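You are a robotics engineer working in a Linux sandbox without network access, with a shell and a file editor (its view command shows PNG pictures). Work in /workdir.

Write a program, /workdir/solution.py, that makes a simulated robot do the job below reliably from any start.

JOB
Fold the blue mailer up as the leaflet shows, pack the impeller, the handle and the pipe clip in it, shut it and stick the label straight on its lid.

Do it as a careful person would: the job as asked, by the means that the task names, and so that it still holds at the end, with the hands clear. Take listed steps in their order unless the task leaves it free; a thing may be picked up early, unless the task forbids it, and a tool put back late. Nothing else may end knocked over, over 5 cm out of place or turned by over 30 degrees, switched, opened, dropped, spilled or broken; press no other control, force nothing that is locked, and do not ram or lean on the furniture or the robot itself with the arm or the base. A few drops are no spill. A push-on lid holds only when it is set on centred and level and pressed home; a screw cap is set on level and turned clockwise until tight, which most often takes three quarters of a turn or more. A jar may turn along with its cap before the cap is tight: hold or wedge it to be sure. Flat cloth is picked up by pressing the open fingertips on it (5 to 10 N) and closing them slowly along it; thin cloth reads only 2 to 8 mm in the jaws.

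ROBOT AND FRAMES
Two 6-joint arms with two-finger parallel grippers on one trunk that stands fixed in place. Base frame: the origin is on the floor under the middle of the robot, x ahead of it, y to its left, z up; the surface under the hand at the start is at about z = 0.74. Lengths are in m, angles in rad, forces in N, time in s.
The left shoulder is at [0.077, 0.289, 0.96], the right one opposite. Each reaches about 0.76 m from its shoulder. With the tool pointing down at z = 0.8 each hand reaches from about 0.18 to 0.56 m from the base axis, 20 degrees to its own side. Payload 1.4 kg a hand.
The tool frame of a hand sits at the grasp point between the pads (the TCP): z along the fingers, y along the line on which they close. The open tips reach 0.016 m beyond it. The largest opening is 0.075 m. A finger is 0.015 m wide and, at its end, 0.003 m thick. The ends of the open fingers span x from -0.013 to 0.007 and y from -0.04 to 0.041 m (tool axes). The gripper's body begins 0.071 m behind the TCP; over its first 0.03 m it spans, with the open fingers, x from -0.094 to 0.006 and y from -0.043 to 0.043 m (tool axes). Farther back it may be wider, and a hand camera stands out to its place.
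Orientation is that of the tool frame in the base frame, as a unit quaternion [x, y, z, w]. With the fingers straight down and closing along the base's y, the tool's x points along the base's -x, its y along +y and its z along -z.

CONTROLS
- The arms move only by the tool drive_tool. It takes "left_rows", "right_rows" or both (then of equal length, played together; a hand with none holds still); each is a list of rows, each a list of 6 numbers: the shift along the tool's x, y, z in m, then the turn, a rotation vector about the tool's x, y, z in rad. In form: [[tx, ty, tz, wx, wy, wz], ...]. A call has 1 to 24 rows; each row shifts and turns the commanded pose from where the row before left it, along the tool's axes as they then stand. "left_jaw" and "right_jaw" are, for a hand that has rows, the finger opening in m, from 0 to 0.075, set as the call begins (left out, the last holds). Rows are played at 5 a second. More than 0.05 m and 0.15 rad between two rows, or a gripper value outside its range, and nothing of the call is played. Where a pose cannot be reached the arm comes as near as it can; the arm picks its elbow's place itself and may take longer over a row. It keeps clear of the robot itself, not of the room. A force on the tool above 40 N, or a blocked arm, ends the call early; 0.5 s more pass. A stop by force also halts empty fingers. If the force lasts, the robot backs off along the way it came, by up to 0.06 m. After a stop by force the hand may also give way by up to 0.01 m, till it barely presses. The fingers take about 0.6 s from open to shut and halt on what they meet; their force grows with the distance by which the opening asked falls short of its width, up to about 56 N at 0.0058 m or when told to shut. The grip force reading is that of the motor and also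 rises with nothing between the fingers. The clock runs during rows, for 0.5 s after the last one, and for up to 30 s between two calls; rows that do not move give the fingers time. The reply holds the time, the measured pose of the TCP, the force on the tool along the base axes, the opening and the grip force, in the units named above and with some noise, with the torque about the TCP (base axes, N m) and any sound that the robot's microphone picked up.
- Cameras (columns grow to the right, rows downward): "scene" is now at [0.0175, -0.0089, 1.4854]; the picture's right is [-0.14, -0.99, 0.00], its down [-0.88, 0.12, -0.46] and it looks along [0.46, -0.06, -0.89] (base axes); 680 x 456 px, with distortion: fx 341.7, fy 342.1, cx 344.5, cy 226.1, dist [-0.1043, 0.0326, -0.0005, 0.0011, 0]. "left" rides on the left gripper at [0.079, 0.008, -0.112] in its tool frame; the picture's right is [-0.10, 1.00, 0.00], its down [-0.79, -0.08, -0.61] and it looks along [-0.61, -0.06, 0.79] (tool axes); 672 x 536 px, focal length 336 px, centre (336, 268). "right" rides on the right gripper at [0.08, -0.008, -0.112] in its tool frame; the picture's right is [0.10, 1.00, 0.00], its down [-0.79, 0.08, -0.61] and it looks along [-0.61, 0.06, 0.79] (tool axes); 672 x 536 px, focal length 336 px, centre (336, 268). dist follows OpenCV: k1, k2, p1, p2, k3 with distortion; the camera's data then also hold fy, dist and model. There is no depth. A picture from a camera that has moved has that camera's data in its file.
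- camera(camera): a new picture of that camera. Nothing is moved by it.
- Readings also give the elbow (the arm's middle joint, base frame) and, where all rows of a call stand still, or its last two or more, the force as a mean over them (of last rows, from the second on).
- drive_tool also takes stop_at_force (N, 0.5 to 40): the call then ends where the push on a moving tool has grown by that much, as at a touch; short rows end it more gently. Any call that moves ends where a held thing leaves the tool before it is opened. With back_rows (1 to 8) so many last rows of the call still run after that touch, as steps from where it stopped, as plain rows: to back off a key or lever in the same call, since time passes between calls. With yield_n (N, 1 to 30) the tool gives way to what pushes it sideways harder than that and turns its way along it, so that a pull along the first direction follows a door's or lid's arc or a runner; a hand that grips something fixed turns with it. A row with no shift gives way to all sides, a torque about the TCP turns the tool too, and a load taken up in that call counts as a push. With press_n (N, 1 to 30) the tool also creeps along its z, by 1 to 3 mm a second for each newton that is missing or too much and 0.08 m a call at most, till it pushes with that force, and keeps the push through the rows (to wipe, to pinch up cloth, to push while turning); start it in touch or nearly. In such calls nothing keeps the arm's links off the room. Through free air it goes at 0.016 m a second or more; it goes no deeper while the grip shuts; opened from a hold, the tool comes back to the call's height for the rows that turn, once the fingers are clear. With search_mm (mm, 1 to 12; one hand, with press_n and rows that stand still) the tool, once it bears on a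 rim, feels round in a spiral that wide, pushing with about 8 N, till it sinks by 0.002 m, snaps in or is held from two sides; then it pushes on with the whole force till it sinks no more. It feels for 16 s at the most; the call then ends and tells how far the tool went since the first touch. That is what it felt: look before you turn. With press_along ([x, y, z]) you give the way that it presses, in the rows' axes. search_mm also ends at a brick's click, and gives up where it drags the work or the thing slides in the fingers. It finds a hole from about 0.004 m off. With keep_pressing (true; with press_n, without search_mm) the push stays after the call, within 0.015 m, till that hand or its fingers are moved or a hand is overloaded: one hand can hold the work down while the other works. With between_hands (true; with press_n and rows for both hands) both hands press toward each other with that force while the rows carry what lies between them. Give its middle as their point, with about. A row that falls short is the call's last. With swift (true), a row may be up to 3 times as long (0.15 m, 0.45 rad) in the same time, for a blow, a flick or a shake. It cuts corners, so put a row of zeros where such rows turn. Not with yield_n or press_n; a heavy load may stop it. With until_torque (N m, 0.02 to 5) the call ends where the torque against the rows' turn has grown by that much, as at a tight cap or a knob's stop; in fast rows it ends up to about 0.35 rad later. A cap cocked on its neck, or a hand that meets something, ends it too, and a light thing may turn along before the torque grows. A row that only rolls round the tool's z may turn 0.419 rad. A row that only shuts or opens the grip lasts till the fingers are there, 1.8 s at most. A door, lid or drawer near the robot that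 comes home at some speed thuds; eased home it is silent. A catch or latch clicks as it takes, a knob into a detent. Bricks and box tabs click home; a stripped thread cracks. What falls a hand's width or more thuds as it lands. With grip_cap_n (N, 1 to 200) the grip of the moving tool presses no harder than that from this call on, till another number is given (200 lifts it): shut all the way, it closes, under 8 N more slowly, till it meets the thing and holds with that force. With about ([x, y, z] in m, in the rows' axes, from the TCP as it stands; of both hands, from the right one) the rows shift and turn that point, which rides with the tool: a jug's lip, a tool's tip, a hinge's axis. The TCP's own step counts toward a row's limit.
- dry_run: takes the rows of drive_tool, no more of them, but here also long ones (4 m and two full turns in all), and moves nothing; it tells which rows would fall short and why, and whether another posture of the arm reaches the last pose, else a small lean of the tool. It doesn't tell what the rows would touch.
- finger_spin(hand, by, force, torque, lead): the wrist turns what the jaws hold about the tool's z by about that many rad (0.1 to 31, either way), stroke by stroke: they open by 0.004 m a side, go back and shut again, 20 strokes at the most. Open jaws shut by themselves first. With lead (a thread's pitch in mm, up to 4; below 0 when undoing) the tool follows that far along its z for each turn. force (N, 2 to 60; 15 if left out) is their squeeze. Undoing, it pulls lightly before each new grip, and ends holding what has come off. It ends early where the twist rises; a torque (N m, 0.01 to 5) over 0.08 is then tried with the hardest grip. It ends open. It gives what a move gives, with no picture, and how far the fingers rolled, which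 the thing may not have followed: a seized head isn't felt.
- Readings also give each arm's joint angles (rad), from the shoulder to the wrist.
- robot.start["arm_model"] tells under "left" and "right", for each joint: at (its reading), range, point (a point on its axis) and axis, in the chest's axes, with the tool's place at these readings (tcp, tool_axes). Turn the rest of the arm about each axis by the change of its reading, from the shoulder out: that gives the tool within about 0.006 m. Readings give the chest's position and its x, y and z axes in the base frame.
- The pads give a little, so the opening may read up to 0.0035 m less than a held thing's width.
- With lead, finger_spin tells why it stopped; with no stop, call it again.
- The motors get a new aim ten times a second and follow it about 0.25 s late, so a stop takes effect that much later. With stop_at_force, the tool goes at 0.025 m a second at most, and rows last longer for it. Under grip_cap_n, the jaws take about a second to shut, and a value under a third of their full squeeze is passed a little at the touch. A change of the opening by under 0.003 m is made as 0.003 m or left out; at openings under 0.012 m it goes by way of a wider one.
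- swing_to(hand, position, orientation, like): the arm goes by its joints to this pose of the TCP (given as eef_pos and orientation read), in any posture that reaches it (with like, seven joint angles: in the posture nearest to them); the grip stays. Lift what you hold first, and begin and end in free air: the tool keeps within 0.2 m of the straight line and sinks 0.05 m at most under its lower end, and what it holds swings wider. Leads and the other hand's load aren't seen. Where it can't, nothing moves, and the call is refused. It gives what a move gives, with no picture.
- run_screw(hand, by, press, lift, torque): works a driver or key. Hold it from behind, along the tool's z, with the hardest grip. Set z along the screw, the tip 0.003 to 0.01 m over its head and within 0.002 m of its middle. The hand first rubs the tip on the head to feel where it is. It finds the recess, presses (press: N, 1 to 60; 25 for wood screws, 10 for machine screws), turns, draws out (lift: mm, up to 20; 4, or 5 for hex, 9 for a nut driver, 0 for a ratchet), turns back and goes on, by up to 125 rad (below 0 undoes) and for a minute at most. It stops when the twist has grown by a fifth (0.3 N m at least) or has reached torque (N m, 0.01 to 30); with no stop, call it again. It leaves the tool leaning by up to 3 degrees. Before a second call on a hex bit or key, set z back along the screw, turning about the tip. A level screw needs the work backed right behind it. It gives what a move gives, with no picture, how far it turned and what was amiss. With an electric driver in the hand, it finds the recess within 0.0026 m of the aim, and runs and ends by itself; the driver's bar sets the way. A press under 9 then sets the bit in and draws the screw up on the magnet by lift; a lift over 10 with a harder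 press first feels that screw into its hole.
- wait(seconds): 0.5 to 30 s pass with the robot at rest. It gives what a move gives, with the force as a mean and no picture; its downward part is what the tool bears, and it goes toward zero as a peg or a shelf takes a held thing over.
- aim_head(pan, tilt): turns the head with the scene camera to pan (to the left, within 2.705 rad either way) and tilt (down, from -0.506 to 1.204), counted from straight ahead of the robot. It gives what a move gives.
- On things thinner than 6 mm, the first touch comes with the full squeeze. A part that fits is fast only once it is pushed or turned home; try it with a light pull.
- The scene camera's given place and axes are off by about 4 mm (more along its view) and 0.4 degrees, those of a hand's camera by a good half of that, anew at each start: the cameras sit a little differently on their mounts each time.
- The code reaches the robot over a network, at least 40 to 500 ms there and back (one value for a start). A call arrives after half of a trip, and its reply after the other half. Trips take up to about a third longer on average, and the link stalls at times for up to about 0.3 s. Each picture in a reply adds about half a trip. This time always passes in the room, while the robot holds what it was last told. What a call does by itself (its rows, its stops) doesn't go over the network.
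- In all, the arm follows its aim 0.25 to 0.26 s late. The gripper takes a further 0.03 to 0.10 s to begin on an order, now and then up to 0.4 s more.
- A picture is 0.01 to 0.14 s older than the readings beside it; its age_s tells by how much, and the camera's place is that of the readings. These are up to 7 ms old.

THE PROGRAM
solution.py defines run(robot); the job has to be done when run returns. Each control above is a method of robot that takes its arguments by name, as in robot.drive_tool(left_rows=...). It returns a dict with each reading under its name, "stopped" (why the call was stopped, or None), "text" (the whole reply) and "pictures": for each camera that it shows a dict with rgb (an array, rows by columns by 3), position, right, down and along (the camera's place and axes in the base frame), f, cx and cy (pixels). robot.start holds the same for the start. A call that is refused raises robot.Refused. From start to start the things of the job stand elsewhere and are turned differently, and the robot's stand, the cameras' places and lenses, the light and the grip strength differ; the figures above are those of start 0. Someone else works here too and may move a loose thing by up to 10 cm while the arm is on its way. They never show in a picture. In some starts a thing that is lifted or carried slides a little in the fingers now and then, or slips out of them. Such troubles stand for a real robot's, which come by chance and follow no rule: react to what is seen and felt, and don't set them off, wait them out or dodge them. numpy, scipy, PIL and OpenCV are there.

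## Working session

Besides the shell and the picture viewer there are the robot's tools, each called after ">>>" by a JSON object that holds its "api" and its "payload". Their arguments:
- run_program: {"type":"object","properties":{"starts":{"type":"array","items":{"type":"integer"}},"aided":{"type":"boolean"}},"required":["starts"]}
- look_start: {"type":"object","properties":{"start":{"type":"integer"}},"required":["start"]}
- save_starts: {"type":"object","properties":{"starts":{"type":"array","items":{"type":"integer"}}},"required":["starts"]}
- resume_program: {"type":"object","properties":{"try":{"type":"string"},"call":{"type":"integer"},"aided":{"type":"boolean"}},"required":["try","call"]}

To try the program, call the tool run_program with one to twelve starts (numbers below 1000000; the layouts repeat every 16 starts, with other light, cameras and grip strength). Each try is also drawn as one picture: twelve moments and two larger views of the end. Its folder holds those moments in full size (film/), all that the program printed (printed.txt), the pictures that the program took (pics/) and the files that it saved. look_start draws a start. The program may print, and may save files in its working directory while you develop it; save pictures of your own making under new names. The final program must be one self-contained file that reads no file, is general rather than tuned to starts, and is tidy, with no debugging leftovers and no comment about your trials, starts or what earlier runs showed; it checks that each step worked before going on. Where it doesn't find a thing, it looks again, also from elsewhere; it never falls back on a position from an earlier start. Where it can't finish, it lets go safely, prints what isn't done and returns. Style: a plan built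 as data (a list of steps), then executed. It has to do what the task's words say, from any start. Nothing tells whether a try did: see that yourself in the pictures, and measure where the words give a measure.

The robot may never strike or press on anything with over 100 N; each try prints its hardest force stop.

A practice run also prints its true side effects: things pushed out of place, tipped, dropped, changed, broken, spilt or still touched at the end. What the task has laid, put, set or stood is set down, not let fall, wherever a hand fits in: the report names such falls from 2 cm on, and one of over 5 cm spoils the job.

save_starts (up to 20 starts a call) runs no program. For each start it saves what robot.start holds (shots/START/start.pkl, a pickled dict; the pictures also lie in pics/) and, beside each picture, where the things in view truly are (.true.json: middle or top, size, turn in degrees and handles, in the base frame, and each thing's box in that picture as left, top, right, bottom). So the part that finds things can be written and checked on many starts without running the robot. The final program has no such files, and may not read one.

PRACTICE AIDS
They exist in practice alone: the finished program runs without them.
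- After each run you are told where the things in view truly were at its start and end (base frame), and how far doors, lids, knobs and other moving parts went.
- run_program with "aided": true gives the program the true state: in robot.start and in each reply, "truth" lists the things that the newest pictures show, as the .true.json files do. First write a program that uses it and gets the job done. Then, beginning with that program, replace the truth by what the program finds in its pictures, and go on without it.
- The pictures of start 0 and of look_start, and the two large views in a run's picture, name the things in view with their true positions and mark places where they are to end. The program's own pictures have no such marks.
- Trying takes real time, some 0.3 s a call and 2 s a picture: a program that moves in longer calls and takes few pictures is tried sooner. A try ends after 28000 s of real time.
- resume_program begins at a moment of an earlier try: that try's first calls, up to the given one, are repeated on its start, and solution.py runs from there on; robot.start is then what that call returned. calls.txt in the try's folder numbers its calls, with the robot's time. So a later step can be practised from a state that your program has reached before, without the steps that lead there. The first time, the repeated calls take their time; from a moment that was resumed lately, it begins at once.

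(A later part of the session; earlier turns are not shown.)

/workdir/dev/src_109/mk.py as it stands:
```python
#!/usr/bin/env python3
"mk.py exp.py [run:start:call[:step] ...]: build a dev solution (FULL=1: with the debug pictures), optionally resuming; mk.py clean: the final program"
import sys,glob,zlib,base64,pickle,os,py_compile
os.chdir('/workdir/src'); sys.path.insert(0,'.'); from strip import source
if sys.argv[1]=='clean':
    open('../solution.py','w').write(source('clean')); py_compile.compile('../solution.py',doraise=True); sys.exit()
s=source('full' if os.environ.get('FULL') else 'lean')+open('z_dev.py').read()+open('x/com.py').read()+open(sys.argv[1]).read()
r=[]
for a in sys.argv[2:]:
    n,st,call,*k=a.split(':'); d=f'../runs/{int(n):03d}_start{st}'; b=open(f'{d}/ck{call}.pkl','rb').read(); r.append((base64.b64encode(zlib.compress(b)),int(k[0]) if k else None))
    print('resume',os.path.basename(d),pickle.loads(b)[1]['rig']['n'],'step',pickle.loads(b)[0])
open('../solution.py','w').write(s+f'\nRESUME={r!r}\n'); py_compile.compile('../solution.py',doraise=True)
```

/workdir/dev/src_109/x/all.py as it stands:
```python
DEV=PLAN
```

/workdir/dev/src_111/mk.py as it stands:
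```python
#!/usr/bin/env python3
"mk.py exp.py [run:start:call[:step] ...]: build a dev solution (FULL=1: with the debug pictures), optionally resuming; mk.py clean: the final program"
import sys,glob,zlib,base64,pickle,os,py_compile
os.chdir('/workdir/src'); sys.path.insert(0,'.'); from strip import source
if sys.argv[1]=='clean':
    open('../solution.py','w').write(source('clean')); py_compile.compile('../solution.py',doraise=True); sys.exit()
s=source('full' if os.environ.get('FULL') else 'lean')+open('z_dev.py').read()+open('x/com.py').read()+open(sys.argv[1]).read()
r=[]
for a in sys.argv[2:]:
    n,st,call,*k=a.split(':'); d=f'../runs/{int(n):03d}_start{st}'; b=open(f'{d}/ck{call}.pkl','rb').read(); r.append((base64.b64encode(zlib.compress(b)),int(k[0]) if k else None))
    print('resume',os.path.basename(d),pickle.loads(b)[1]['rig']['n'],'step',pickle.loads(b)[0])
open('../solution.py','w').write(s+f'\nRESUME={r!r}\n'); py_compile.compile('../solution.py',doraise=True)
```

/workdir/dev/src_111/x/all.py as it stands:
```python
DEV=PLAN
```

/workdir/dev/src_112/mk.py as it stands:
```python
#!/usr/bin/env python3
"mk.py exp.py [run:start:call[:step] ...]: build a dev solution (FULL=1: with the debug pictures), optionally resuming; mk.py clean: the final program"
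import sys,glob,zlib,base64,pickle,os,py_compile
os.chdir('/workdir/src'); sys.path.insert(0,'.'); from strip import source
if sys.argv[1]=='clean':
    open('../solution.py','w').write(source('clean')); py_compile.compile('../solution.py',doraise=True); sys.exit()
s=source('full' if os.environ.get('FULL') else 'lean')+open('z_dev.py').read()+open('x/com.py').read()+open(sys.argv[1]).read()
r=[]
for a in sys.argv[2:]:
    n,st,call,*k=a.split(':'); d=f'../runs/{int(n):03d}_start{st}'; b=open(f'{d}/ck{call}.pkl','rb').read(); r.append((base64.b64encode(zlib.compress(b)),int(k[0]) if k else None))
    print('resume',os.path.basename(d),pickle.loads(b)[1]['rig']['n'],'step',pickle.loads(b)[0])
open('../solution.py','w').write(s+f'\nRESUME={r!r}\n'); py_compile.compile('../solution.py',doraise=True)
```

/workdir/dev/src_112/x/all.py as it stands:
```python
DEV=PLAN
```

View /tmp/m.png

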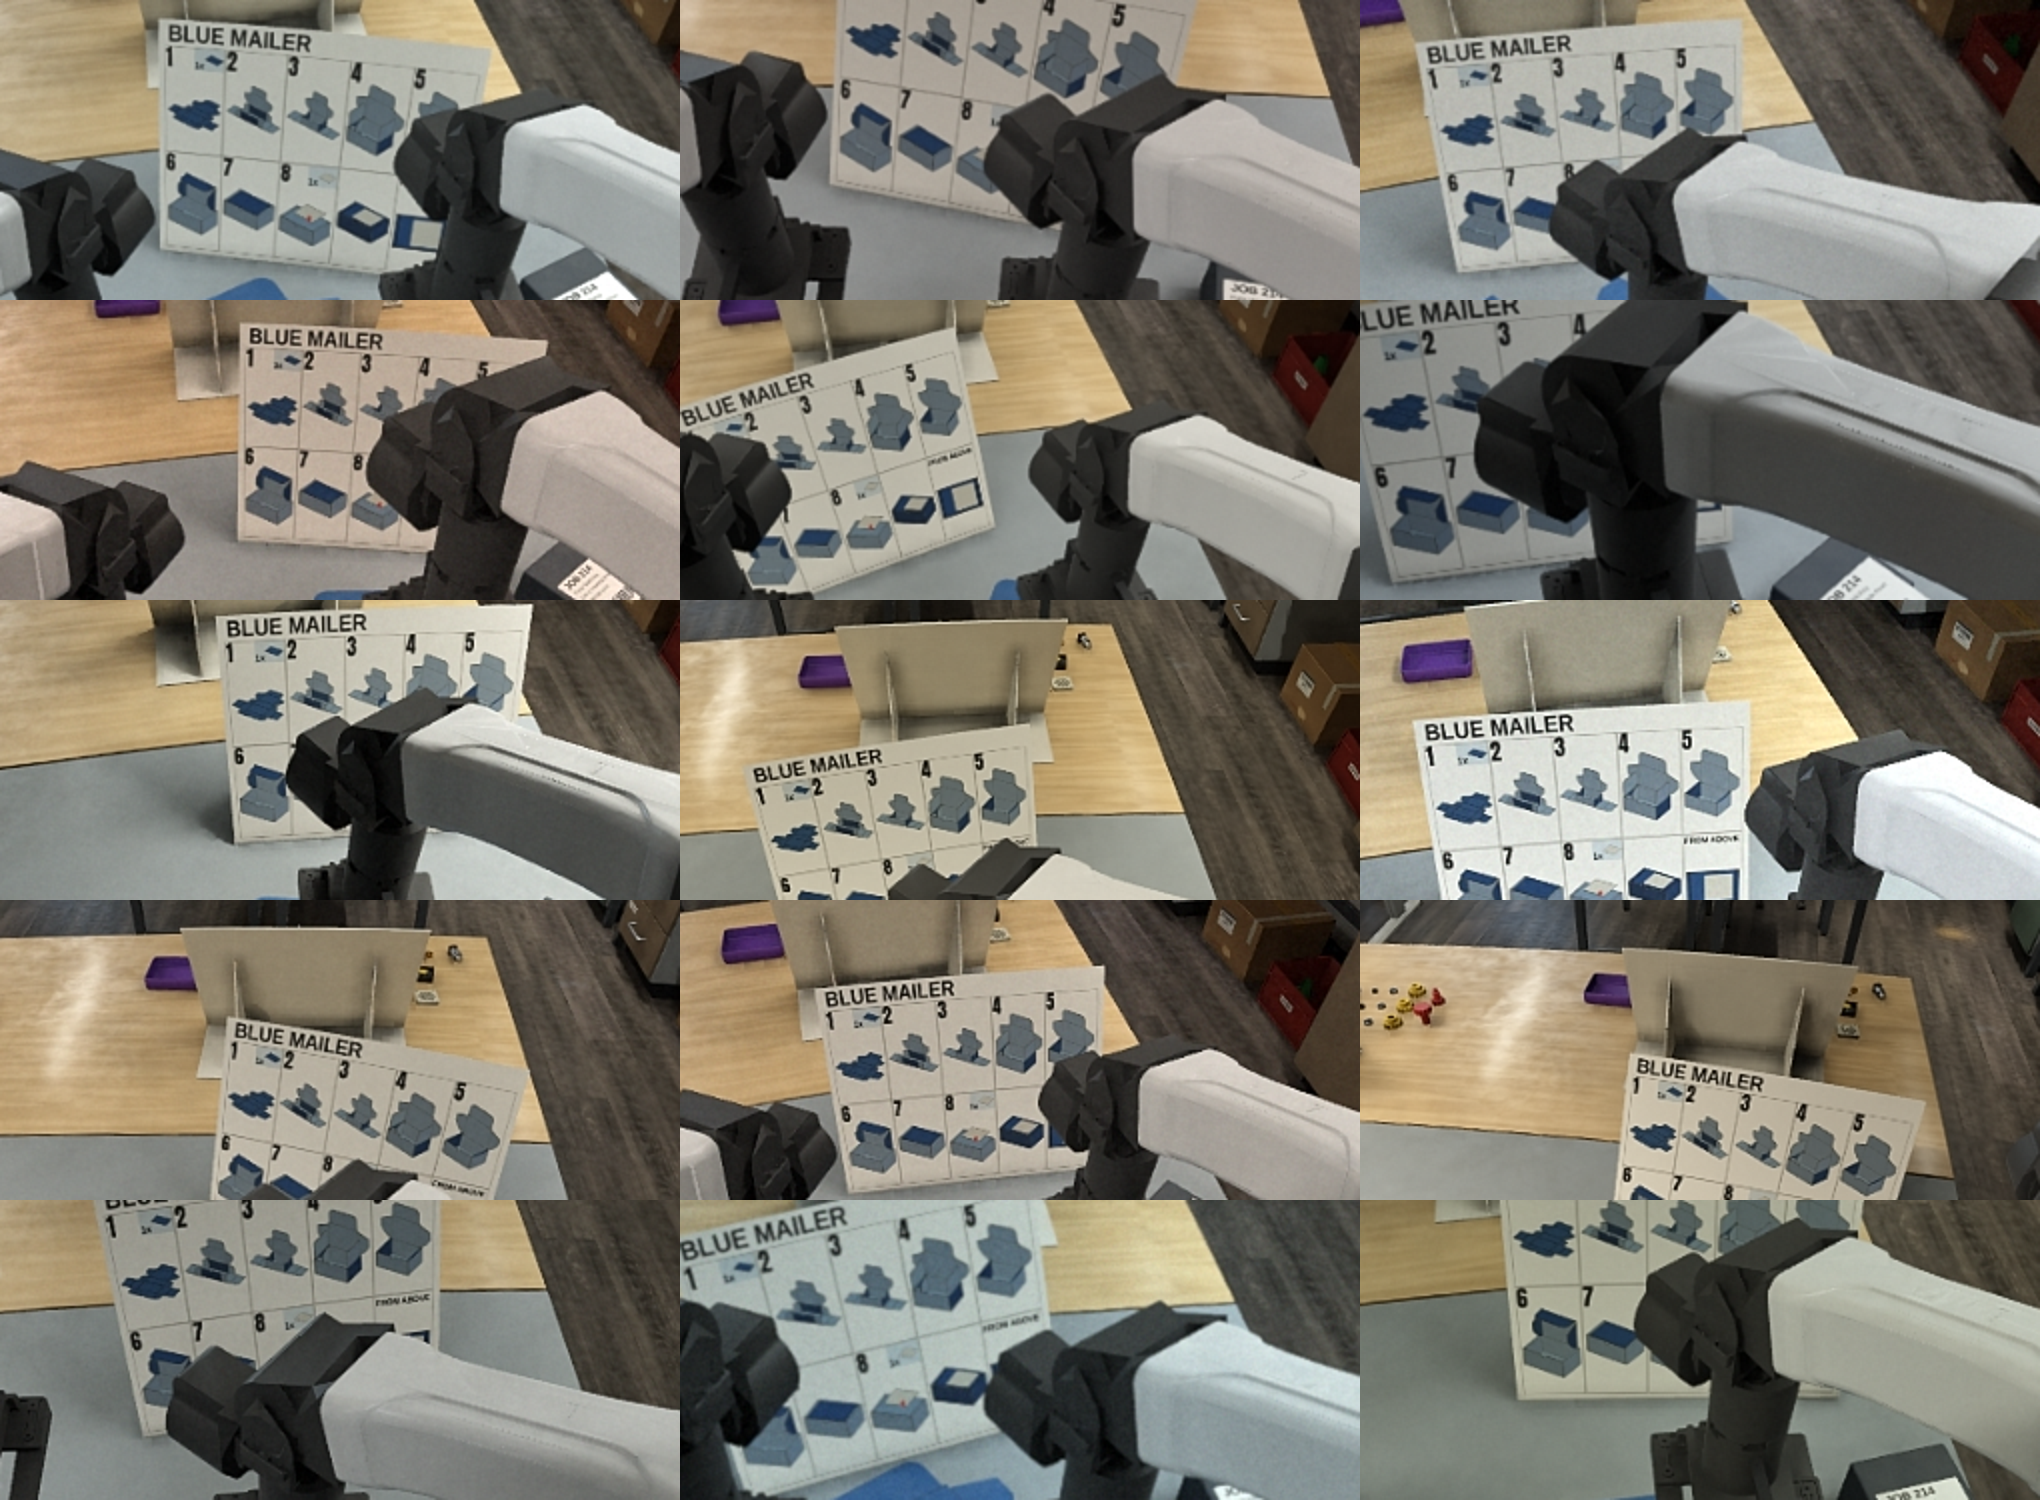

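```bash
cd /workdir/src; ./mk.py x/all.py
```

```text
(no output)
```

>>> {"api": "run_program", "payload": {"starts": [223,239,227,243,219,220,222,224,213,214,215,216], "aided": true}}

```text
start 223: the program ran to its end; ended at 1891 s after 931 calls; force stops 0; side effects: none; picture: runs/113_start223/film.png
truly, at the start (base frame, m): blue mailer middle [0.582, -0.053, 0.741], turned 98.0 degrees; impeller middle [0.429, 0.315, 0.748], turned 42.0 degrees; blue mailer inside top [0.578, -0.053, 0.743], turned 98.0 degrees; handle middle [0.537, 0.282, 0.748], turned -20.0 degrees; pipe clip middle [0.353, 0.228, 0.748], turned -85.0 degrees; label middle [0.389, -0.294, 0.815], turned -82.0 degrees; blue mailer tuck flap middle [0.32, -0.091, 0.741], turned to -0.0 degrees (shut 90.0, open 0.0); blue mailer lid middle [0.404, -0.079, 0.741], turned to -0.0 degrees (shut 90.0, open 0.0); blue mailer right lid wing middle [0.389, 0.022, 0.741], turned to 0.0 degrees (shut 90.0, open 0.0); blue mailer left lid wing middle [0.419, -0.18, 0.741], turned to 0.0 degrees (shut 90.0, open 0.0); blue mailer back wall middle [0.492, -0.066, 0.741], turned to -0.0 degrees (shut 90.0, open 0.0); blue mailer right back ear middle [0.477, 0.043, 0.741], turned to 0.0 degrees (shut 90.0, open 0.0); label feeder middle [0.426, -0.289, 0.777], turned -82.0 degrees; blue mailer left back ear middle [0.509, -0.174, 0.741], turned to 0.0 degrees (shut 90.0, open 0.0); blue mailer right outer wall middle [0.564, 0.069, 0.741], turned to -0.0 degrees (shut 90.0, open 0.0); blue mailer left outer wall middle [0.599, -0.174, 0.741], turned to -0.0 degrees (shut 90.0, open 0.0)
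truly, at the end (base frame, m): label middle [0.385, 0.033, 0.81], turned -67.0 degrees; label feeder middle [0.426, -0.289, 0.777], turned -82.0 degrees; blue mailer left wall top middle [0.343, 0.127, 0.81], turned to 90.3 degrees (shut 90.0, open 0.0); blue mailer left outer wall middle [0.341, 0.13, 0.776], turned to 89.6 degrees (shut 90.0, open 0.0); blue mailer left lid wing middle [0.347, 0.12, 0.783], turned to 89.4 degrees (shut 90.0, open 0.0)
truly, parts that move: blue mailer tuck flap turns from 90 (shut) to 0 (open) degrees: -0 at the start, -0 to 131 on the way, 89.5 at the end; blue mailer lid turns from 90 (shut) to 0 (open) degrees: -0 at the start, -3.1 to 91.5 on the way, 90.2 at the end; blue mailer right lid wing turns from 90 (shut) to 0 (open) degrees: 0 at the start, 0 to 152.6 on the way, 90.4 at the end; blue mailer left lid wing turns from 90 (shut) to 0 (open) degrees: 0 at the start, 0 to 151 on the way, 89.4 at the end; blue mailer back wall turns from 90 (shut) to 0 (open) degrees: -0 at the start, -0 to 144.4 on the way, 90.9 at the end; blue mailer right back ear turns from 90 (shut) to 0 (open) degrees: 0 at the start, -18.6 to 154.4 on the way, 90 at the end; blue mailer left back ear turns from 90 (shut) to 0 (open) degrees: 0 at the start, -18.6 to 136.3 on the way, 89.8 at the end; blue mailer right outer wall turns from 90 (shut) to 0 (open) degrees: -0 at the start, -0.6 to 90.4 on the way, 89.6 at the end
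END 56 931

start 239: the program ran to its end; ended at 1917 s after 1031 calls; force stops 0; side effects: none; picture: runs/113_start239/film.png
truly, at the start (base frame, m): blue mailer middle [0.582, -0.053, 0.741], turned 98.0 degrees; impeller middle [0.429, 0.315, 0.748], turned 42.0 degrees; blue mailer inside top [0.578, -0.053, 0.743], turned 98.0 degrees; handle middle [0.537, 0.282, 0.748], turned -20.0 degrees; pipe clip middle [0.353, 0.228, 0.748], turned -85.0 degrees; label middle [0.389, -0.295, 0.815], turned -82.0 degrees; blue mailer right lid wing middle [0.389, 0.022, 0.741], turned to 0.0 degrees (shut 90.0, open 0.0); label feeder middle [0.426, -0.289, 0.777], turned -82.0 degrees; blue mailer right back ear middle [0.477, 0.043, 0.741], turned to 0.0 degrees (shut 90.0, open 0.0); blue mailer right inner wall middle [0.553, 0.142, 0.741], turned to 0.0 degrees (shut 90.0, open 0.0); blue mailer right wall top middle [0.558, 0.105, 0.741], turned to 0.0 degrees (shut 90.0, open 0.0); blue mailer right outer wall middle [0.564, 0.068, 0.741], turned to -0.0 degrees (shut 90.0, open 0.0); blue mailer lid middle [0.404, -0.079, 0.741], turned to -0.0 degrees (shut 90.0, open 0.0); blue mailer tuck flap middle [0.32, -0.091, 0.741], turned to -0.0 degrees (shut 90.0, open 0.0); blue mailer left lid wing middle [0.419, -0.18, 0.741], turned to 0.0 degrees (shut 90.0, open 0.0); blue mailer back wall middle [0.492, -0.066, 0.741], turned to -0.0 degrees (shut 90.0, open 0.0)
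truly, at the end (base frame, m): blue mailer middle [0.38, 0.047, 0.741], turned -66.0 degrees; label middle [0.387, 0.029, 0.81], turned -66.0 degrees; label feeder middle [0.426, -0.289, 0.777], turned -82.0 degrees; blue mailer left wall top middle [0.345, 0.124, 0.81], turned to 89.6 degrees (shut 90.0, open 0.0); blue mailer left outer wall middle [0.343, 0.127, 0.776], turned to 89.6 degrees (shut 90.0, open 0.0)
truly, parts that move: blue mailer right lid wing turns from 90 (shut) to 0 (open) degrees: 0 at the start, 0 to 156.8 on the way, 92.9 at the end; blue mailer right back ear turns from 90 (shut) to 0 (open) degrees: 0 at the start, -22 to 158.7 on the way, 89.5 at the end; blue mailer right inner wall turns from 90 (shut) to 0 (open) degrees: 0 at the start, 0 to 107.7 on the way, 88.9 at the end; blue mailer right wall top turns from 90 (shut) to 0 (open) degrees: 0 at the start, -0.1 to 99.4 on the way, 90.5 at the end; blue mailer right outer wall turns from 90 (shut) to 0 (open) degrees: -0 at the start, -0.2 to 90.4 on the way, 89.6 at the end; blue mailer lid turns from 90 (shut) to 0 (open) degrees: -0 at the start, -9.6 to 91.5 on the way, 90.9 at the end; blue mailer tuck flap turns from 90 (shut) to 0 (open) degrees: -0 at the start, -0 to 129.5 on the way, 88.7 at the end; blue mailer left lid wing turns from 90 (shut) to 0 (open) degrees: 0 at the start, 0 to 157.1 on the way, 93.1 at the end
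EXC 5 @127 the move was cut short: stopped in row 16 (right hand): the arm was blocked; the commanded pose is now the mea ['lay_out', 'shove', 'stroke']
EXC 6 @318 the move was cut short: stopped in row 5 (right hand): the arm was blocked (hand on something outside); the co ['prise_wing', 'move', 'play']
EXC 6 @336 the move was cut short: stopped in row 5 (right hand): the arm was blocked (hand on something outside); the co ['prise_wing', 'hold', 'move']
END 56 1031

start 227: the program ran to its end; ended at 1655 s after 889 calls; force stops 0; side effects: none; picture: runs/113_start227/film.png
truly, at the start (base frame, m): blue mailer middle [0.396, -0.176, 0.741], turned -97.0 degrees; impeller middle [0.326, 0.134, 0.748], turned 138.0 degrees; blue mailer inside top [0.399, -0.176, 0.743], turned -97.0 degrees; handle middle [0.576, 0.087, 0.748], turned 37.0 degrees; pipe clip middle [0.463, 0.238, 0.748], turned 154.0 degrees; label middle [0.588, -0.528, 0.815], turned -54.0 degrees; blue mailer right front ear middle [0.293, -0.274, 0.741], turned to -0.0 degrees (shut 90.0, open 0.0); blue mailer front wall middle [0.306, -0.164, 0.741], turned to 0.0 degrees (shut 90.0, open 0.0); blue mailer right outer wall middle [0.38, -0.297, 0.741], turned to -0.0 degrees (shut 90.0, open 0.0); blue mailer right wall top middle [0.375, -0.334, 0.741], turned to 0.0 degrees (shut 90.0, open 0.0); blue mailer left front ear middle [0.321, -0.055, 0.741], turned to -0.0 degrees (shut 90.0, open 0.0); blue mailer right inner wall middle [0.371, -0.371, 0.741], turned to 0.0 degrees (shut 90.0, open 0.0); blue mailer right back ear middle [0.47, -0.296, 0.741], turned to 0.0 degrees (shut 90.0, open 0.0); blue mailer left inner wall middle [0.42, 0.019, 0.741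], turned to 0.0 degrees (shut 90.0, open 0.0); blue mailer back wall middle [0.485, -0.187, 0.741], turned to -0.0 degrees (shut 90.0, open 0.0); blue mailer left wall top middle [0.416, -0.017, 0.741], turned to 0.0 degrees (shut 90.0, open 0.0)
truly, at the end (base frame, m): label middle [0.402, 0.003, 0.81], turned -63.0 degrees; blue mailer left wall top middle [0.355, 0.097, 0.809], turned to 92.8 degrees (shut 90.0, open 0.0); blue mailer left outer wall middle [0.353, 0.1, 0.776], turned to 89.6 degrees (shut 90.0, open 0.0); blue mailer left lid wing middle [0.36, 0.089, 0.783], turned to 92.9 degrees (shut 90.0, open 0.0); label feeder middle [0.618, -0.506, 0.777], turned -54.0 degrees
truly, parts that move: blue mailer right front ear turns from 90 (shut) to 0 (open) degrees: -0 at the start, -0 to 145.1 on the way, 89.5 at the end; blue mailer front wall turns from 90 (shut) to 0 (open) degrees: 0 at the start, 0 to 97.9 on the way, 89.4 at the end; blue mailer right outer wall turns from 90 (shut) to 0 (open) degrees: -0 at the start, -0 to 90.4 on the way, 89.6 at the end; blue mailer right wall top turns from 90 (shut) to 0 (open) degrees: 0 at the start, -0.1 to 99.8 on the way, 89.7 at the end; blue mailer left front ear turns from 90 (shut) to 0 (open) degrees: -0 at the start, -0 to 142.3 on the way, 89.5 at the end; blue mailer right inner wall turns from 90 (shut) to 0 (open) degrees: 0 at the start, 0 to 106.2 on the way, 89.6 at the end; blue mailer right back ear turns from 90 (shut) to 0 (open) degrees: 0 at the start, -17.5 to 150.5 on the way, 89.5 at the end; blue mailer left inner wall turns from 90 (shut) to 0 (open) degrees: 0 at the start, 0 to 110.4 on the way, 86.6 at the end
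END 56 889

start 243: the program ran to its end; ended at 1950 s after 939 calls; force stops 0; side effects: none; picture: runs/113_start243/film.png
truly, at the start (base frame, m): blue mailer middle [0.396, -0.176, 0.741], turned -97.0 degrees; impeller middle [0.326, 0.134, 0.748], turned 138.0 degrees; blue mailer inside top [0.399, -0.176, 0.743], turned -97.0 degrees; handle middle [0.576, 0.087, 0.748], turned 37.0 degrees; pipe clip middle [0.463, 0.238, 0.748], turned 154.0 degrees; label middle [0.588, -0.528, 0.815], turned -54.0 degrees; blue mailer right front ear middle [0.293, -0.274, 0.741], turned to -0.0 degrees (shut 90.0, open 0.0); blue mailer front wall middle [0.306, -0.164, 0.741], turned to 0.0 degrees (shut 90.0, open 0.0); blue mailer right outer wall middle [0.38, -0.297, 0.741], turned to -0.0 degrees (shut 90.0, open 0.0); blue mailer right wall top middle [0.375, -0.334, 0.741], turned to 0.0 degrees (shut 90.0, open 0.0); blue mailer right inner wall middle [0.371, -0.371, 0.741], turned to 0.0 degrees (shut 90.0, open 0.0); blue mailer right back ear middle [0.47, -0.296, 0.741], turned to 0.0 degrees (shut 90.0, open 0.0); blue mailer back wall middle [0.485, -0.187, 0.741], turned to -0.0 degrees (shut 90.0, open 0.0); blue mailer left front ear middle [0.321, -0.055, 0.741], turned to -0.0 degrees (shut 90.0, open 0.0); blue mailer left outer wall middle [0.411, -0.054, 0.741], turned to -0.0 degrees (shut 90.0, open 0.0); blue mailer left back ear middle [0.498, -0.078, 0.741], turned to 0.0 degrees (shut 90.0, open 0.0)
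truly, at the end (base frame, m): label middle [0.405, 0.005, 0.81], turned -63.0 degrees; blue mailer left wall top middle [0.359, 0.097, 0.81], turned to 88.3 degrees (shut 90.0, open 0.0); blue mailer left outer wall middle [0.357, 0.1, 0.776], turned to 89.6 degrees (shut 90.0, open 0.0); label feeder middle [0.618, -0.506, 0.777], turned -54.0 degrees; blue mailer left lid wing middle [0.364, 0.089, 0.783], turned to 91.5 degrees (shut 90.0, open 0.0)
truly, parts that move: blue mailer right front ear turns from 90 (shut) to 0 (open) degrees: -0 at the start, -0 to 143.6 on the way, 89.5 at the end; blue mailer front wall turns from 90 (shut) to 0 (open) degrees: 0 at the start, 0 to 99 on the way, 89.4 at the end; blue mailer right outer wall turns from 90 (shut) to 0 (open) degrees: -0 at the start, -0 to 90.4 on the way, 89.6 at the end; blue mailer right wall top turns from 90 (shut) to 0 (open) degrees: 0 at the start, -0.1 to 99.5 on the way, 90.9 at the end; blue mailer right inner wall turns from 90 (shut) to 0 (open) degrees: 0 at the start, 0 to 107.2 on the way, 88.5 at the end; blue mailer right back ear turns from 90 (shut) to 0 (open) degrees: 0 at the start, -14.2 to 155.6 on the way, 90 at the end; blue mailer back wall turns from 90 (shut) to 0 (open) degrees: -0 at the start, -0 to 143 on the way, 91 at the end; blue mailer left front ear turns from 90 (shut) to 0 (open) degrees: -0 at the start, -0 to 144.8 on the way, 89.5 at the end
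EXC 54 @824 the fingers don't get to the label's lip ['take_label']
END 56 939

start 219: the program ran to its end; ended at 1615 s after 837 calls; force stops 0; side effects: none; picture: runs/113_start219/film.png
truly, at the start (base frame, m): blue mailer middle [0.256, 0.042, 0.741], turned -98.0 degrees; impeller middle [0.341, 0.363, 0.748], turned -130.0 degrees; blue mailer inside top [0.26, 0.042, 0.743], turned -98.0 degrees; handle middle [0.527, 0.298, 0.748], turned 97.0 degrees; pipe clip middle [0.423, 0.427, 0.748], turned 170.0 degrees; label middle [0.232, -0.3, 0.815], turned -119.0 degrees; label feeder middle [0.264, -0.319, 0.777], turned -119.0 degrees; blue mailer left inner wall middle [0.283, 0.237, 0.741], turned to 0.0 degrees (shut 90.0, open 0.0); blue mailer left wall top middle [0.278, 0.201, 0.741], turned to 0.0 degrees (shut 90.0, open 0.0); blue mailer left outer wall middle [0.273, 0.164, 0.741], turned to -0.0 degrees (shut 90.0, open 0.0); blue mailer left front ear middle [0.183, 0.164, 0.741], turned to -0.0 degrees (shut 90.0, open 0.0); blue mailer right inner wall middle [0.228, -0.152, 0.741], turned to 0.0 degrees (shut 90.0, open 0.0); blue mailer left back ear middle [0.359, 0.139, 0.741], turned to 0.0 degrees (shut 90.0, open 0.0); blue mailer right wall top middle [0.234, -0.116, 0.741], turned to 0.0 degrees (shut 90.0, open 0.0); blue mailer right back ear middle [0.329, -0.079, 0.741], turned to 0.0 degrees (shut 90.0, open 0.0); blue mailer right outer wall middle [0.239, -0.079, 0.741], turned to -0.0 degrees (shut 90.0, open 0.0)
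truly, at the end (base frame, m): label middle [0.398, 0.012, 0.809], turned -65.0 degrees; label feeder middle [0.264, -0.319, 0.777], turned -119.0 degrees; blue mailer left wall top middle [0.353, 0.11, 0.809], turned to 90.7 degrees (shut 90.0, open 0.0); blue mailer left outer wall middle [0.351, 0.113, 0.776], turned to 89.6 degrees (shut 90.0, open 0.0); blue mailer left lid wing middle [0.358, 0.103, 0.783], turned to 89.4 degrees (shut 90.0, open 0.0)
truly, parts that move: blue mailer left inner wall turns from 90 (shut) to 0 (open) degrees: 0 at the start, 0 to 110.5 on the way, 88.7 at the end; blue mailer left wall top turns from 90 (shut) to 0 (open) degrees: 0 at the start, -0.1 to 92.5 on the way, 90.7 at the end; blue mailer left outer wall turns from 90 (shut) to 0 (open) degrees: -0 at the start, -0 to 90.5 on the way, 89.6 at the end; blue mailer left front ear turns from 90 (shut) to 0 (open) degrees: -0 at the start, -0 to 142.9 on the way, 89.5 at the end; blue mailer right inner wall turns from 90 (shut) to 0 (open) degrees: 0 at the start, 0 to 107.3 on the way, 88.6 at the end; blue mailer left back ear turns from 90 (shut) to 0 (open) degrees: 0 at the start, -14 to 141.1 on the way, 90 at the end; blue mailer right wall top turns from 90 (shut) to 0 (open) degrees: 0 at the start, -0.1 to 99.7 on the way, 90.8 at the end; blue mailer right back ear turns from 90 (shut) to 0 (open) degrees: 0 at the start, -14 to 151.3 on the way, 89.9 at the end
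END 56 837

start 220: the program ran to its end; ended at 1820 s after 849 calls; force stops 0; side effects: none; picture: runs/113_start220/film.png
truly, at the start (base frame, m): blue mailer middle [0.272, 0.047, 0.741], turned -117.0 degrees; impeller middle [0.475, 0.272, 0.748], turned 91.0 degrees; blue mailer inside top [0.276, 0.045, 0.743], turned -117.0 degrees; handle middle [0.223, 0.278, 0.748], turned -165.0 degrees; pipe clip middle [0.334, 0.328, 0.748], turned -176.0 degrees; label middle [0.42, -0.373, 0.815], turned -98.0 degrees; blue mailer right outer wall middle [0.217, -0.062, 0.741], turned to -0.0 degrees (shut 90.0, open 0.0); blue mailer right back ear middle [0.302, -0.091, 0.741], turned to 0.0 degrees (shut 90.0, open 0.0); blue mailer right wall top middle [0.2, -0.096, 0.741], turned to 0.0 degrees (shut 90.0, open 0.0); blue mailer back wall middle [0.353, 0.006, 0.741], turned to -0.0 degrees (shut 90.0, open 0.0); blue mailer left inner wall middle [0.361, 0.223, 0.741], turned to 0.0 degrees (shut 90.0, open 0.0); blue mailer right inner wall middle [0.184, -0.128, 0.741], turned to 0.0 degrees (shut 90.0, open 0.0); blue mailer front wall middle [0.192, 0.088, 0.741], turned to 0.0 degrees (shut 90.0, open 0.0); blue mailer left wall top middle [0.344, 0.19, 0.741], turned to 0.0 degrees (shut 90.0, open 0.0); blue mailer right lid wing middle [0.386, -0.125, 0.741], turned to 0.0 degrees (shut 90.0, open 0.0); blue mailer lid middle [0.433, -0.034, 0.741], turned to -0.0 degrees (shut 90.0, open 0.0)
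truly, at the end (base frame, m): label middle [0.377, -0.006, 0.809], turned -63.0 degrees; label feeder middle [0.457, -0.379, 0.777], turned -98.0 degrees; blue mailer left wall top middle [0.332, 0.085, 0.809], turned to 92.5 degrees (shut 90.0, open 0.0); blue mailer left outer wall middle [0.331, 0.088, 0.776], turned to 89.6 degrees (shut 90.0, open 0.0); blue mailer left lid wing middle [0.338, 0.078, 0.782], turned to 92.0 degrees (shut 90.0, open 0.0)
truly, parts that move: blue mailer right outer wall turns from 90 (shut) to 0 (open) degrees: -0 at the start, -0 to 90.4 on the way, 89.6 at the end; blue mailer right back ear turns from 90 (shut) to 0 (open) degrees: 0 at the start, -27.8 to 151.1 on the way, 89.8 at the end; blue mailer right wall top turns from 90 (shut) to 0 (open) degrees: 0 at the start, -0.1 to 99.8 on the way, 91.6 at the end; blue mailer back wall turns from 90 (shut) to 0 (open) degrees: -0 at the start, -0 to 148.1 on the way, 90.9 at the end; blue mailer left inner wall turns from 90 (shut) to 0 (open) degrees: 0 at the start, 0 to 110.6 on the way, 86.9 at the end; blue mailer right inner wall turns from 90 (shut) to 0 (open) degrees: 0 at the start, 0 to 109.8 on the way, 87.8 at the end; blue mailer front wall turns from 90 (shut) to 0 (open) degrees: 0 at the start, 0 to 97.1 on the way, 89.4 at the end; blue mailer left wall top turns from 90 (shut) to 0 (open) degrees: 0 at the start, -0.1 to 99.6 on the way, 92.5 at the end
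END 56 849

start 222: the program ran to its end; ended at 1563 s after 810 calls; force stops 1, the hardest at 40 N; side effects: none; picture: runs/113_start222/film.png
truly, at the start (base frame, m): blue mailer middle [0.254, -0.045, 0.741], turned -88.0 degrees; impeller middle [0.457, 0.253, 0.748], turned 74.0 degrees; blue mailer inside top [0.258, -0.045, 0.743], turned -88.0 degrees; handle middle [0.56, 0.296, 0.748], turned -159.0 degrees; pipe clip middle [0.363, 0.233, 0.748], turned -2.0 degrees; label middle [0.432, -0.377, 0.815], turned -82.0 degrees; blue mailer right outer wall middle [0.258, -0.168, 0.741], turned to -0.0 degrees (shut 90.0, open 0.0); blue mailer back wall middle [0.345, -0.042, 0.741], turned to -0.0 degrees (shut 90.0, open 0.0); blue mailer front wall middle [0.164, -0.048, 0.741], turned to -0.0 degrees (shut 90.0, open 0.0); blue mailer right back ear middle [0.346, -0.153, 0.741], turned to 0.0 degrees (shut 90.0, open 0.0); blue mailer right front ear middle [0.168, -0.158, 0.741], turned to -0.0 degrees (shut 90.0, open 0.0); blue mailer right wall top middle [0.259, -0.205, 0.741], turned to 0.0 degrees (shut 90.0, open 0.0); blue mailer left outer wall middle [0.25, 0.077, 0.741], turned to -0.0 degrees (shut 90.0, open 0.0); blue mailer left back ear middle [0.34, 0.068, 0.741], turned to 0.0 degrees (shut 90.0, open 0.0); blue mailer right inner wall middle [0.26, -0.242, 0.741], turned to 0.0 degrees (shut 90.0, open 0.0); blue mailer left front ear middle [0.162, 0.062, 0.741], turned to -0.0 degrees (shut 90.0, open 0.0)
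truly, at the end (base frame, m): label middle [0.385, 0.01, 0.809], turned -58.0 degrees; label feeder middle [0.469, -0.371, 0.777], turned -82.0 degrees; blue mailer left wall top middle [0.328, 0.099, 0.81], turned to 74.6 degrees (shut 90.0, open 0.0); blue mailer left outer wall middle [0.327, 0.102, 0.776], turned to 89.8 degrees (shut 90.0, open 0.0); blue mailer left lid wing middle [0.334, 0.093, 0.782], turned to 89.2 degrees (shut 90.0, open 0.0)
truly, parts that move: blue mailer right outer wall turns from 90 (shut) to 0 (open) degrees: -0 at the start, -0 to 90.4 on the way, 89.6 at the end; blue mailer back wall turns from 90 (shut) to 0 (open) degrees: -0 at the start, -0 to 153.4 on the way, 90.9 at the end; blue mailer front wall turns from 90 (shut) to 0 (open) degrees: -0 at the start, -0 to 96.9 on the way, 89.4 at the end; blue mailer right back ear turns from 90 (shut) to 0 (open) degrees: 0 at the start, -48.6 to 142.9 on the way, 90 at the end; blue mailer right front ear turns from 90 (shut) to 0 (open) degrees: -0 at the start, -0 to 142.3 on the way, 89.5 at the end; blue mailer right wall top turns from 90 (shut) to 0 (open) degrees: 0 at the start, -0.1 to 99.8 on the way, 89.2 at the end; blue mailer left outer wall turns from 90 (shut) to 0 (open) degrees: -0 at the start, -0 to 90.4 on the way, 89.8 at the end; blue mailer left back ear turns from 90 (shut) to 0 (open) degrees: 0 at the start, -48.6 to 143.7 on the way, 89.5 at the end
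EXC 1 @19 the fingers have missed the impeller ['clear_away', 'shelve', 'pick_up']
END 56 810

start 224: the program ran to its end; ended at 1539 s after 824 calls; force stops 0; side effects: none; picture: runs/113_start224/film.png
truly, at the start (base frame, m): blue mailer middle [0.395, -0.12, 0.741], turned -68.0 degrees; impeller middle [0.401, 0.254, 0.748], turned -122.0 degrees; blue mailer inside top [0.399, -0.118, 0.743], turned -68.0 degrees; handle middle [0.273, 0.15, 0.748], turned -152.0 degrees; pipe clip middle [0.431, 0.106, 0.748], turned 1.0 degrees; label middle [0.517, -0.489, 0.815], turned -67.0 degrees; blue mailer right front ear middle [0.354, -0.256, 0.741], turned to -0.0 degrees (shut 90.0, open 0.0); blue mailer front wall middle [0.312, -0.154, 0.741], turned to 0.0 degrees (shut 90.0, open 0.0); blue mailer right outer wall middle [0.441, -0.233, 0.741], turned to -0.0 degrees (shut 90.0, open 0.0); blue mailer right wall top middle [0.455, -0.268, 0.741], turned to 0.0 degrees (shut 90.0, open 0.0); blue mailer left inner wall middle [0.321, 0.062, 0.741], turned to 0.0 degrees (shut 90.0, open 0.0); blue mailer left wall top middle [0.335, 0.028, 0.741], turned to 0.0 degrees (shut 90.0, open 0.0); blue mailer right inner wall middle [0.469, -0.302, 0.741], turned to 0.0 degrees (shut 90.0, open 0.0); blue mailer left outer wall middle [0.349, -0.006, 0.741], turned to -0.0 degrees (shut 90.0, open 0.0); blue mailer left front ear middle [0.271, -0.052, 0.741], turned to -0.0 degrees (shut 90.0, open 0.0); blue mailer right back ear middle [0.519, -0.188, 0.741], turned to 0.0 degrees (shut 90.0, open 0.0)
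truly, at the end (base frame, m): label middle [0.395, 0.001, 0.81], turned -64.0 degrees; label feeder middle [0.551, -0.474, 0.777], turned -67.0 degrees; blue mailer left wall top middle [0.347, 0.098, 0.81], turned to 89.9 degrees (shut 90.0, open 0.0); blue mailer left outer wall middle [0.346, 0.101, 0.776], turned to 89.6 degrees (shut 90.0, open 0.0); blue mailer left lid wing middle [0.353, 0.091, 0.783], turned to 91.4 degrees (shut 90.0, open 0.0)
truly, parts that move: blue mailer right front ear turns from 90 (shut) to 0 (open) degrees: -0 at the start, -0 to 143.3 on the way, 89.5 at the end; blue mailer front wall turns from 90 (shut) to 0 (open) degrees: 0 at the start, 0 to 97.3 on the way, 89.4 at the end; blue mailer right outer wall turns from 90 (shut) to 0 (open) degrees: -0 at the start, -0 to 90.4 on the way, 89.6 at the end; blue mailer right wall top turns from 90 (shut) to 0 (open) degrees: 0 at the start, -0.1 to 99.8 on the way, 89.7 at the end; blue mailer left inner wall turns from 90 (shut) to 0 (open) degrees: 0 at the start, 0 to 110.5 on the way, 89.5 at the end; blue mailer left wall top turns from 90 (shut) to 0 (open) degrees: 0 at the start, -0.1 to 98.1 on the way, 89.9 at the end; blue mailer right inner wall turns from 90 (shut) to 0 (open) degrees: 0 at the start, 0 to 105.4 on the way, 89.7 at the end; blue mailer left outer wall turns from 90 (shut) to 0 (open) degrees: -0 at the start, -0 to 90.4 on the way, 89.6 at the end
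END 56 824

start 213: the program ran to its end; ended at 1814 s after 874 calls; force stops 0; side effects: none; picture: runs/113_start213/film.png
truly, at the start (base frame, m): blue mailer middle [0.327, -0.083, 0.741], turned -104.0 degrees; impeller middle [0.507, 0.085, 0.748], turned 26.0 degrees; blue mailer inside top [0.331, -0.084, 0.743], turned -104.0 degrees; handle middle [0.43, 0.287, 0.748], turned 113.0 degrees; pipe clip middle [0.514, 0.286, 0.748], turned 140.0 degrees; label middle [0.462, -0.372, 0.815], turned -58.0 degrees; blue mailer left inner wall middle [0.375, 0.107, 0.741], turned to 0.0 degrees (shut 90.0, open 0.0); blue mailer left wall top middle [0.366, 0.072, 0.741], turned to 0.0 degrees (shut 90.0, open 0.0); blue mailer left outer wall middle [0.357, 0.036, 0.741], turned to -0.0 degrees (shut 90.0, open 0.0); blue mailer left front ear middle [0.267, 0.045, 0.741], turned to -0.0 degrees (shut 90.0, open 0.0); blue mailer right outer wall middle [0.297, -0.202, 0.741], turned to -0.0 degrees (shut 90.0, open 0.0); blue mailer right front ear middle [0.213, -0.168, 0.741], turned to -0.0 degrees (shut 90.0, open 0.0); blue mailer right wall top middle [0.288, -0.238, 0.741], turned to 0.0 degrees (shut 90.0, open 0.0); blue mailer front wall middle [0.239, -0.061, 0.741], turned to 0.0 degrees (shut 90.0, open 0.0); blue mailer right back ear middle [0.386, -0.212, 0.741], turned to 0.0 degrees (shut 90.0, open 0.0); blue mailer back wall middle [0.415, -0.105, 0.741], turned to -0.0 degrees (shut 90.0, open 0.0)
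truly, at the end (base frame, m): label middle [0.412, 0.006, 0.809], turned -54.0 degrees; label feeder middle [0.494, -0.352, 0.777], turned -58.0 degrees; blue mailer left wall top middle [0.351, 0.091, 0.809], turned to 90.5 degrees (shut 90.0, open 0.0); blue mailer left outer wall middle [0.349, 0.093, 0.776], turned to 89.6 degrees (shut 90.0, open 0.0); blue mailer left lid wing middle [0.357, 0.085, 0.782], turned to 89.4 degrees (shut 90.0, open 0.0)
truly, parts that move: blue mailer left inner wall turns from 90 (shut) to 0 (open) degrees: 0 at the start, 0 to 107 on the way, 88.9 at the end; blue mailer left wall top turns from 90 (shut) to 0 (open) degrees: 0 at the start, -0.1 to 98.9 on the way, 90.5 at the end; blue mailer left outer wall turns from 90 (shut) to 0 (open) degrees: -0 at the start, -0.2 to 90.4 on the way, 89.6 at the end; blue mailer left front ear turns from 90 (shut) to 0 (open) degrees: -0 at the start, -0 to 145.6 on the way, 89.5 at the end; blue mailer right outer wall turns from 90 (shut) to 0 (open) degrees: -0 at the start, -0 to 90.4 on the way, 89.6 at the end; blue mailer right front ear turns from 90 (shut) to 0 (open) degrees: -0 at the start, -0 to 146.6 on the way, 89.5 at the end; blue mailer right wall top turns from 90 (shut) to 0 (open) degrees: 0 at the start, -0.1 to 99.7 on the way, 89.9 at the end; blue mailer front wall turns from 90 (shut) to 0 (open) degrees: 0 at the start, 0 to 97.7 on the way, 89.4 at the end
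EXC 55 @763 the mailer has been moved ['lay_label', 'watch', 'look']
END 56 874

start 214: the program ran to its end; ended at 2138 s after 894 calls; force stops 0; side effects: none; picture: runs/113_start214/film.png
truly, at the start (base frame, m): blue mailer middle [0.298, -0.04, 0.741], turned -103.0 degrees; impeller middle [0.482, 0.077, 0.748], turned -128.0 degrees; blue mailer inside top [0.302, -0.041, 0.743], turned -103.0 degrees; handle middle [0.444, 0.295, 0.748], turned 140.0 degrees; pipe clip middle [0.552, 0.167, 0.748], turned 65.0 degrees; label middle [0.382, -0.415, 0.815], turned -125.0 degrees; blue mailer right back ear middle [0.36, -0.167, 0.741], turned to 0.0 degrees (shut 90.0, open 0.0); blue mailer left wall top middle [0.334, 0.116, 0.741], turned to 0.0 degrees (shut 90.0, open 0.0); blue mailer left inner wall middle [0.342, 0.151, 0.741], turned to 0.0 degrees (shut 90.0, open 0.0); blue mailer left outer wall middle [0.325, 0.079, 0.741], turned to -0.0 degrees (shut 90.0, open 0.0); blue mailer left front ear middle [0.236, 0.087, 0.741], turned to -0.0 degrees (shut 90.0, open 0.0); blue mailer right outer wall middle [0.27, -0.16, 0.741], turned to -0.0 degrees (shut 90.0, open 0.0); blue mailer right wall top middle [0.262, -0.196, 0.741], turned to 0.0 degrees (shut 90.0, open 0.0); blue mailer right lid wing middle [0.45, -0.18, 0.741], turned to 0.0 degrees (shut 90.0, open 0.0); blue mailer back wall middle [0.386, -0.061, 0.741], turned to -0.0 degrees (shut 90.0, open 0.0); blue mailer right inner wall middle [0.254, -0.232, 0.741], turned to 0.0 degrees (shut 90.0, open 0.0)
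truly, at the end (base frame, m): label middle [0.382, -0.415, 0.815], turned -125.0 degrees; label feeder middle [0.413, -0.437, 0.777], turned -125.0 degrees; blue mailer left wall top middle [0.332, 0.092, 0.81], turned to 89.5 degrees (shut 90.0, open 0.0); blue mailer left outer wall middle [0.33, 0.095, 0.776], turned to 89.6 degrees (shut 90.0, open 0.0); blue mailer left lid wing middle [0.337, 0.085, 0.782], turned to 91.3 degrees (shut 90.0, open 0.0)
truly, parts that move: blue mailer right back ear turns from 90 (shut) to 0 (open) degrees: 0 at the start, -14.7 to 148 on the way, 90 at the end; blue mailer left wall top turns from 90 (shut) to 0 (open) degrees: 0 at the start, -0.1 to 97.8 on the way, 89.5 at the end; blue mailer left inner wall turns from 90 (shut) to 0 (open) degrees: 0 at the start, 0 to 110.6 on the way, 89.9 at the end; blue mailer left outer wall turns from 90 (shut) to 0 (open) degrees: -0 at the start, -0 to 90.4 on the way, 89.6 at the end; blue mailer left front ear turns from 90 (shut) to 0 (open) degrees: -0 at the start, -0 to 150.6 on the way, 89.5 at the end; blue mailer right outer wall turns from 90 (shut) to 0 (open) degrees: -0 at the start, -0 to 90.4 on the way, 89.6 at the end; blue mailer right wall top turns from 90 (shut) to 0 (open) degrees: 0 at the start, -0.1 to 99.7 on the way, 89.6 at the end; blue mailer right lid wing turns from 90 (shut) to 0 (open) degrees: 0 at the start, -12.7 to 153.2 on the way, 89.9 at the end
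EXC 54 @771 the label isn't where it was ['take_label', 'see_label']
EXC 56 @838 the label doesn't show on the lid ['press_label', 'inspect']
EXC 56 @855 the label doesn't show on the lid ['press_label', 'inspect']
EXC 56 @872 the label doesn't show on the lid ['press_label', 'inspect']
EXC 56 @889 the label doesn't show on the lid ['press_label', 'inspect']
END 56 894

start 215: the program ran to its end; ended at 1847 s after 827 calls; force stops 0; side effects: none; picture: runs/113_start215/film.png
truly, at the start (base frame, m): blue mailer middle [0.322, -0.021, 0.741], turned -147.0 degrees; impeller middle [0.215, 0.322, 0.748], turned -173.0 degrees; blue mailer inside top [0.324, -0.025, 0.743], turned -147.0 degrees; handle middle [0.4, 0.29, 0.748], turned 112.0 degrees; pipe clip middle [0.52, 0.246, 0.748], turned 114.0 degrees; label middle [0.475, -0.358, 0.815], turned -67.0 degrees; blue mailer right outer wall middle [0.219, -0.088, 0.741], turned to -0.0 degrees (shut 90.0, open 0.0); blue mailer right wall top middle [0.187, -0.108, 0.741], turned to -0.0 degrees (shut 90.0, open 0.0); blue mailer right front ear middle [0.181, -0.006, 0.741], turned to -0.0 degrees (shut 90.0, open 0.0); blue mailer right back ear middle [0.277, -0.156, 0.741], turned to 0.0 degrees (shut 90.0, open 0.0); blue mailer front wall middle [0.273, 0.054, 0.741], turned to 0.0 degrees (shut 90.0, open 0.0); blue mailer back wall middle [0.371, -0.098, 0.741], turned to -0.0 degrees (shut 90.0, open 0.0); blue mailer right inner wall middle [0.156, -0.128, 0.741], turned to 0.0 degrees (shut 90.0, open 0.0); blue mailer right lid wing middle [0.333, -0.228, 0.741], turned to 0.0 degrees (shut 90.0, open 0.0); blue mailer left outer wall middle [0.425, 0.045, 0.741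], turned to -0.0 degrees (shut 90.0, open 0.0); blue mailer lid middle [0.419, -0.172, 0.741], turned to -0.0 degrees (shut 90.0, open 0.0)
truly, at the end (base frame, m): label middle [0.386, 0.007, 0.81], turned -64.0 degrees; label feeder middle [0.51, -0.344, 0.777], turned -67.0 degrees; blue mailer left wall top middle [0.338, 0.095, 0.809], turned to 92.6 degrees (shut 90.0, open 0.0); blue mailer left outer wall middle [0.336, 0.098, 0.776], turned to 89.6 degrees (shut 90.0, open 0.0); blue mailer left lid wing middle [0.343, 0.087, 0.783], turned to 92.4 degrees (shut 90.0, open 0.0)
truly, parts that move: blue mailer right outer wall turns from 90 (shut) to 0 (open) degrees: -0 at the start, -0 to 90.4 on the way, 89.6 at the end; blue mailer right wall top turns from 90 (shut) to 0 (open) degrees: -0 at the start, -0.1 to 99.4 on the way, 91.2 at the end; blue mailer right front ear turns from 90 (shut) to 0 (open) degrees: -0 at the start, -0 to 146.2 on the way, 89.5 at the end; blue mailer right back ear turns from 90 (shut) to 0 (open) degrees: 0 at the start, -23.4 to 158.7 on the way, 89.8 at the end; blue mailer front wall turns from 90 (shut) to 0 (open) degrees: 0 at the start, 0 to 97.3 on the way, 89.4 at the end; blue mailer back wall turns from 90 (shut) to 0 (open) degrees: -0 at the start, -0 to 146.3 on the way, 90.9 at the end; blue mailer right inner wall turns from 90 (shut) to 0 (open) degrees: 0 at the start, 0 to 110.7 on the way, 88.2 at the end; blue mailer right lid wing turns from 90 (shut) to 0 (open) degrees: 0 at the start, 0 to 155.9 on the way, 92.5 at the end
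END 56 827

start 216: the program ran to its end; ended at 1792 s after 919 calls; force stops 0; side effects: none; picture: runs/113_start216/film.png
truly, at the start (base frame, m): blue mailer middle [0.389, -0.215, 0.741], turned -65.0 degrees; impeller middle [0.295, 0.108, 0.748], turned 57.0 degrees; blue mailer inside top [0.392, -0.213, 0.743], turned -65.0 degrees; handle middle [0.472, 0.091, 0.748], turned -36.0 degrees; pipe clip middle [0.343, 0.243, 0.748], turned -4.0 degrees; label middle [0.329, -0.518, 0.815], turned -65.0 degrees; blue mailer left inner wall middle [0.306, -0.036, 0.741], turned to 0.0 degrees (shut 90.0, open 0.0); blue mailer left wall top middle [0.322, -0.069, 0.741], turned to 0.0 degrees (shut 90.0, open 0.0); blue mailer front wall middle [0.307, -0.252, 0.741], turned to 0.0 degrees (shut 90.0, open 0.0); blue mailer left outer wall middle [0.337, -0.103, 0.741], turned to -0.0 degrees (shut 90.0, open 0.0); blue mailer left front ear middle [0.262, -0.152, 0.741], turned to -0.0 degrees (shut 90.0, open 0.0); blue mailer left back ear middle [0.424, -0.077, 0.741], turned to 0.0 degrees (shut 90.0, open 0.0); blue mailer right front ear middle [0.353, -0.352, 0.741], turned to -0.0 degrees (shut 90.0, open 0.0); blue mailer right outer wall middle [0.44, -0.326, 0.741], turned to -0.0 degrees (shut 90.0, open 0.0); blue mailer left lid wing middle [0.509, -0.047, 0.741], turned to 0.0 degrees (shut 90.0, open 0.0); blue mailer back wall middle [0.471, -0.177, 0.741], turned to -0.0 degrees (shut 90.0, open 0.0)
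truly, at the end (base frame, m): label middle [0.421, 0.003, 0.809], turned -58.0 degrees; label feeder middle [0.363, -0.502, 0.777], turned -65.0 degrees; blue mailer left wall top middle [0.365, 0.091, 0.809], turned to 92.9 degrees (shut 90.0, open 0.0)
truly, parts that move: blue mailer left inner wall turns from 90 (shut) to 0 (open) degrees: 0 at the start, 0 to 108.3 on the way, 86.5 at the end; blue mailer left wall top turns from 90 (shut) to 0 (open) degrees: 0 at the start, -0.1 to 99.6 on the way, 92.9 at the end; blue mailer front wall turns from 90 (shut) to 0 (open) degrees: 0 at the start, 0 to 97.2 on the way, 89.4 at the end; blue mailer left outer wall turns from 90 (shut) to 0 (open) degrees: -0 at the start, -0 to 90.4 on the way, 89.6 at the end; blue mailer left front ear turns from 90 (shut) to 0 (open) degrees: -0 at the start, -0 to 143.2 on the way, 89.5 at the end; blue mailer left back ear turns from 90 (shut) to 0 (open) degrees: 0 at the start, -27.9 to 142.4 on the way, 89.5 at the end; blue mailer right front ear turns from 90 (shut) to 0 (open) degrees: -0 at the start, -0 to 141.6 on the way, 89.5 at the end; blue mailer right outer wall turns from 90 (shut) to 0 (open) degrees: -0 at the start, -0 to 90.4 on the way, 89.6 at the end
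EXC 55 @815 the mailer has been moved ['lay_label', 'watch', 'look']
END 56 919
```

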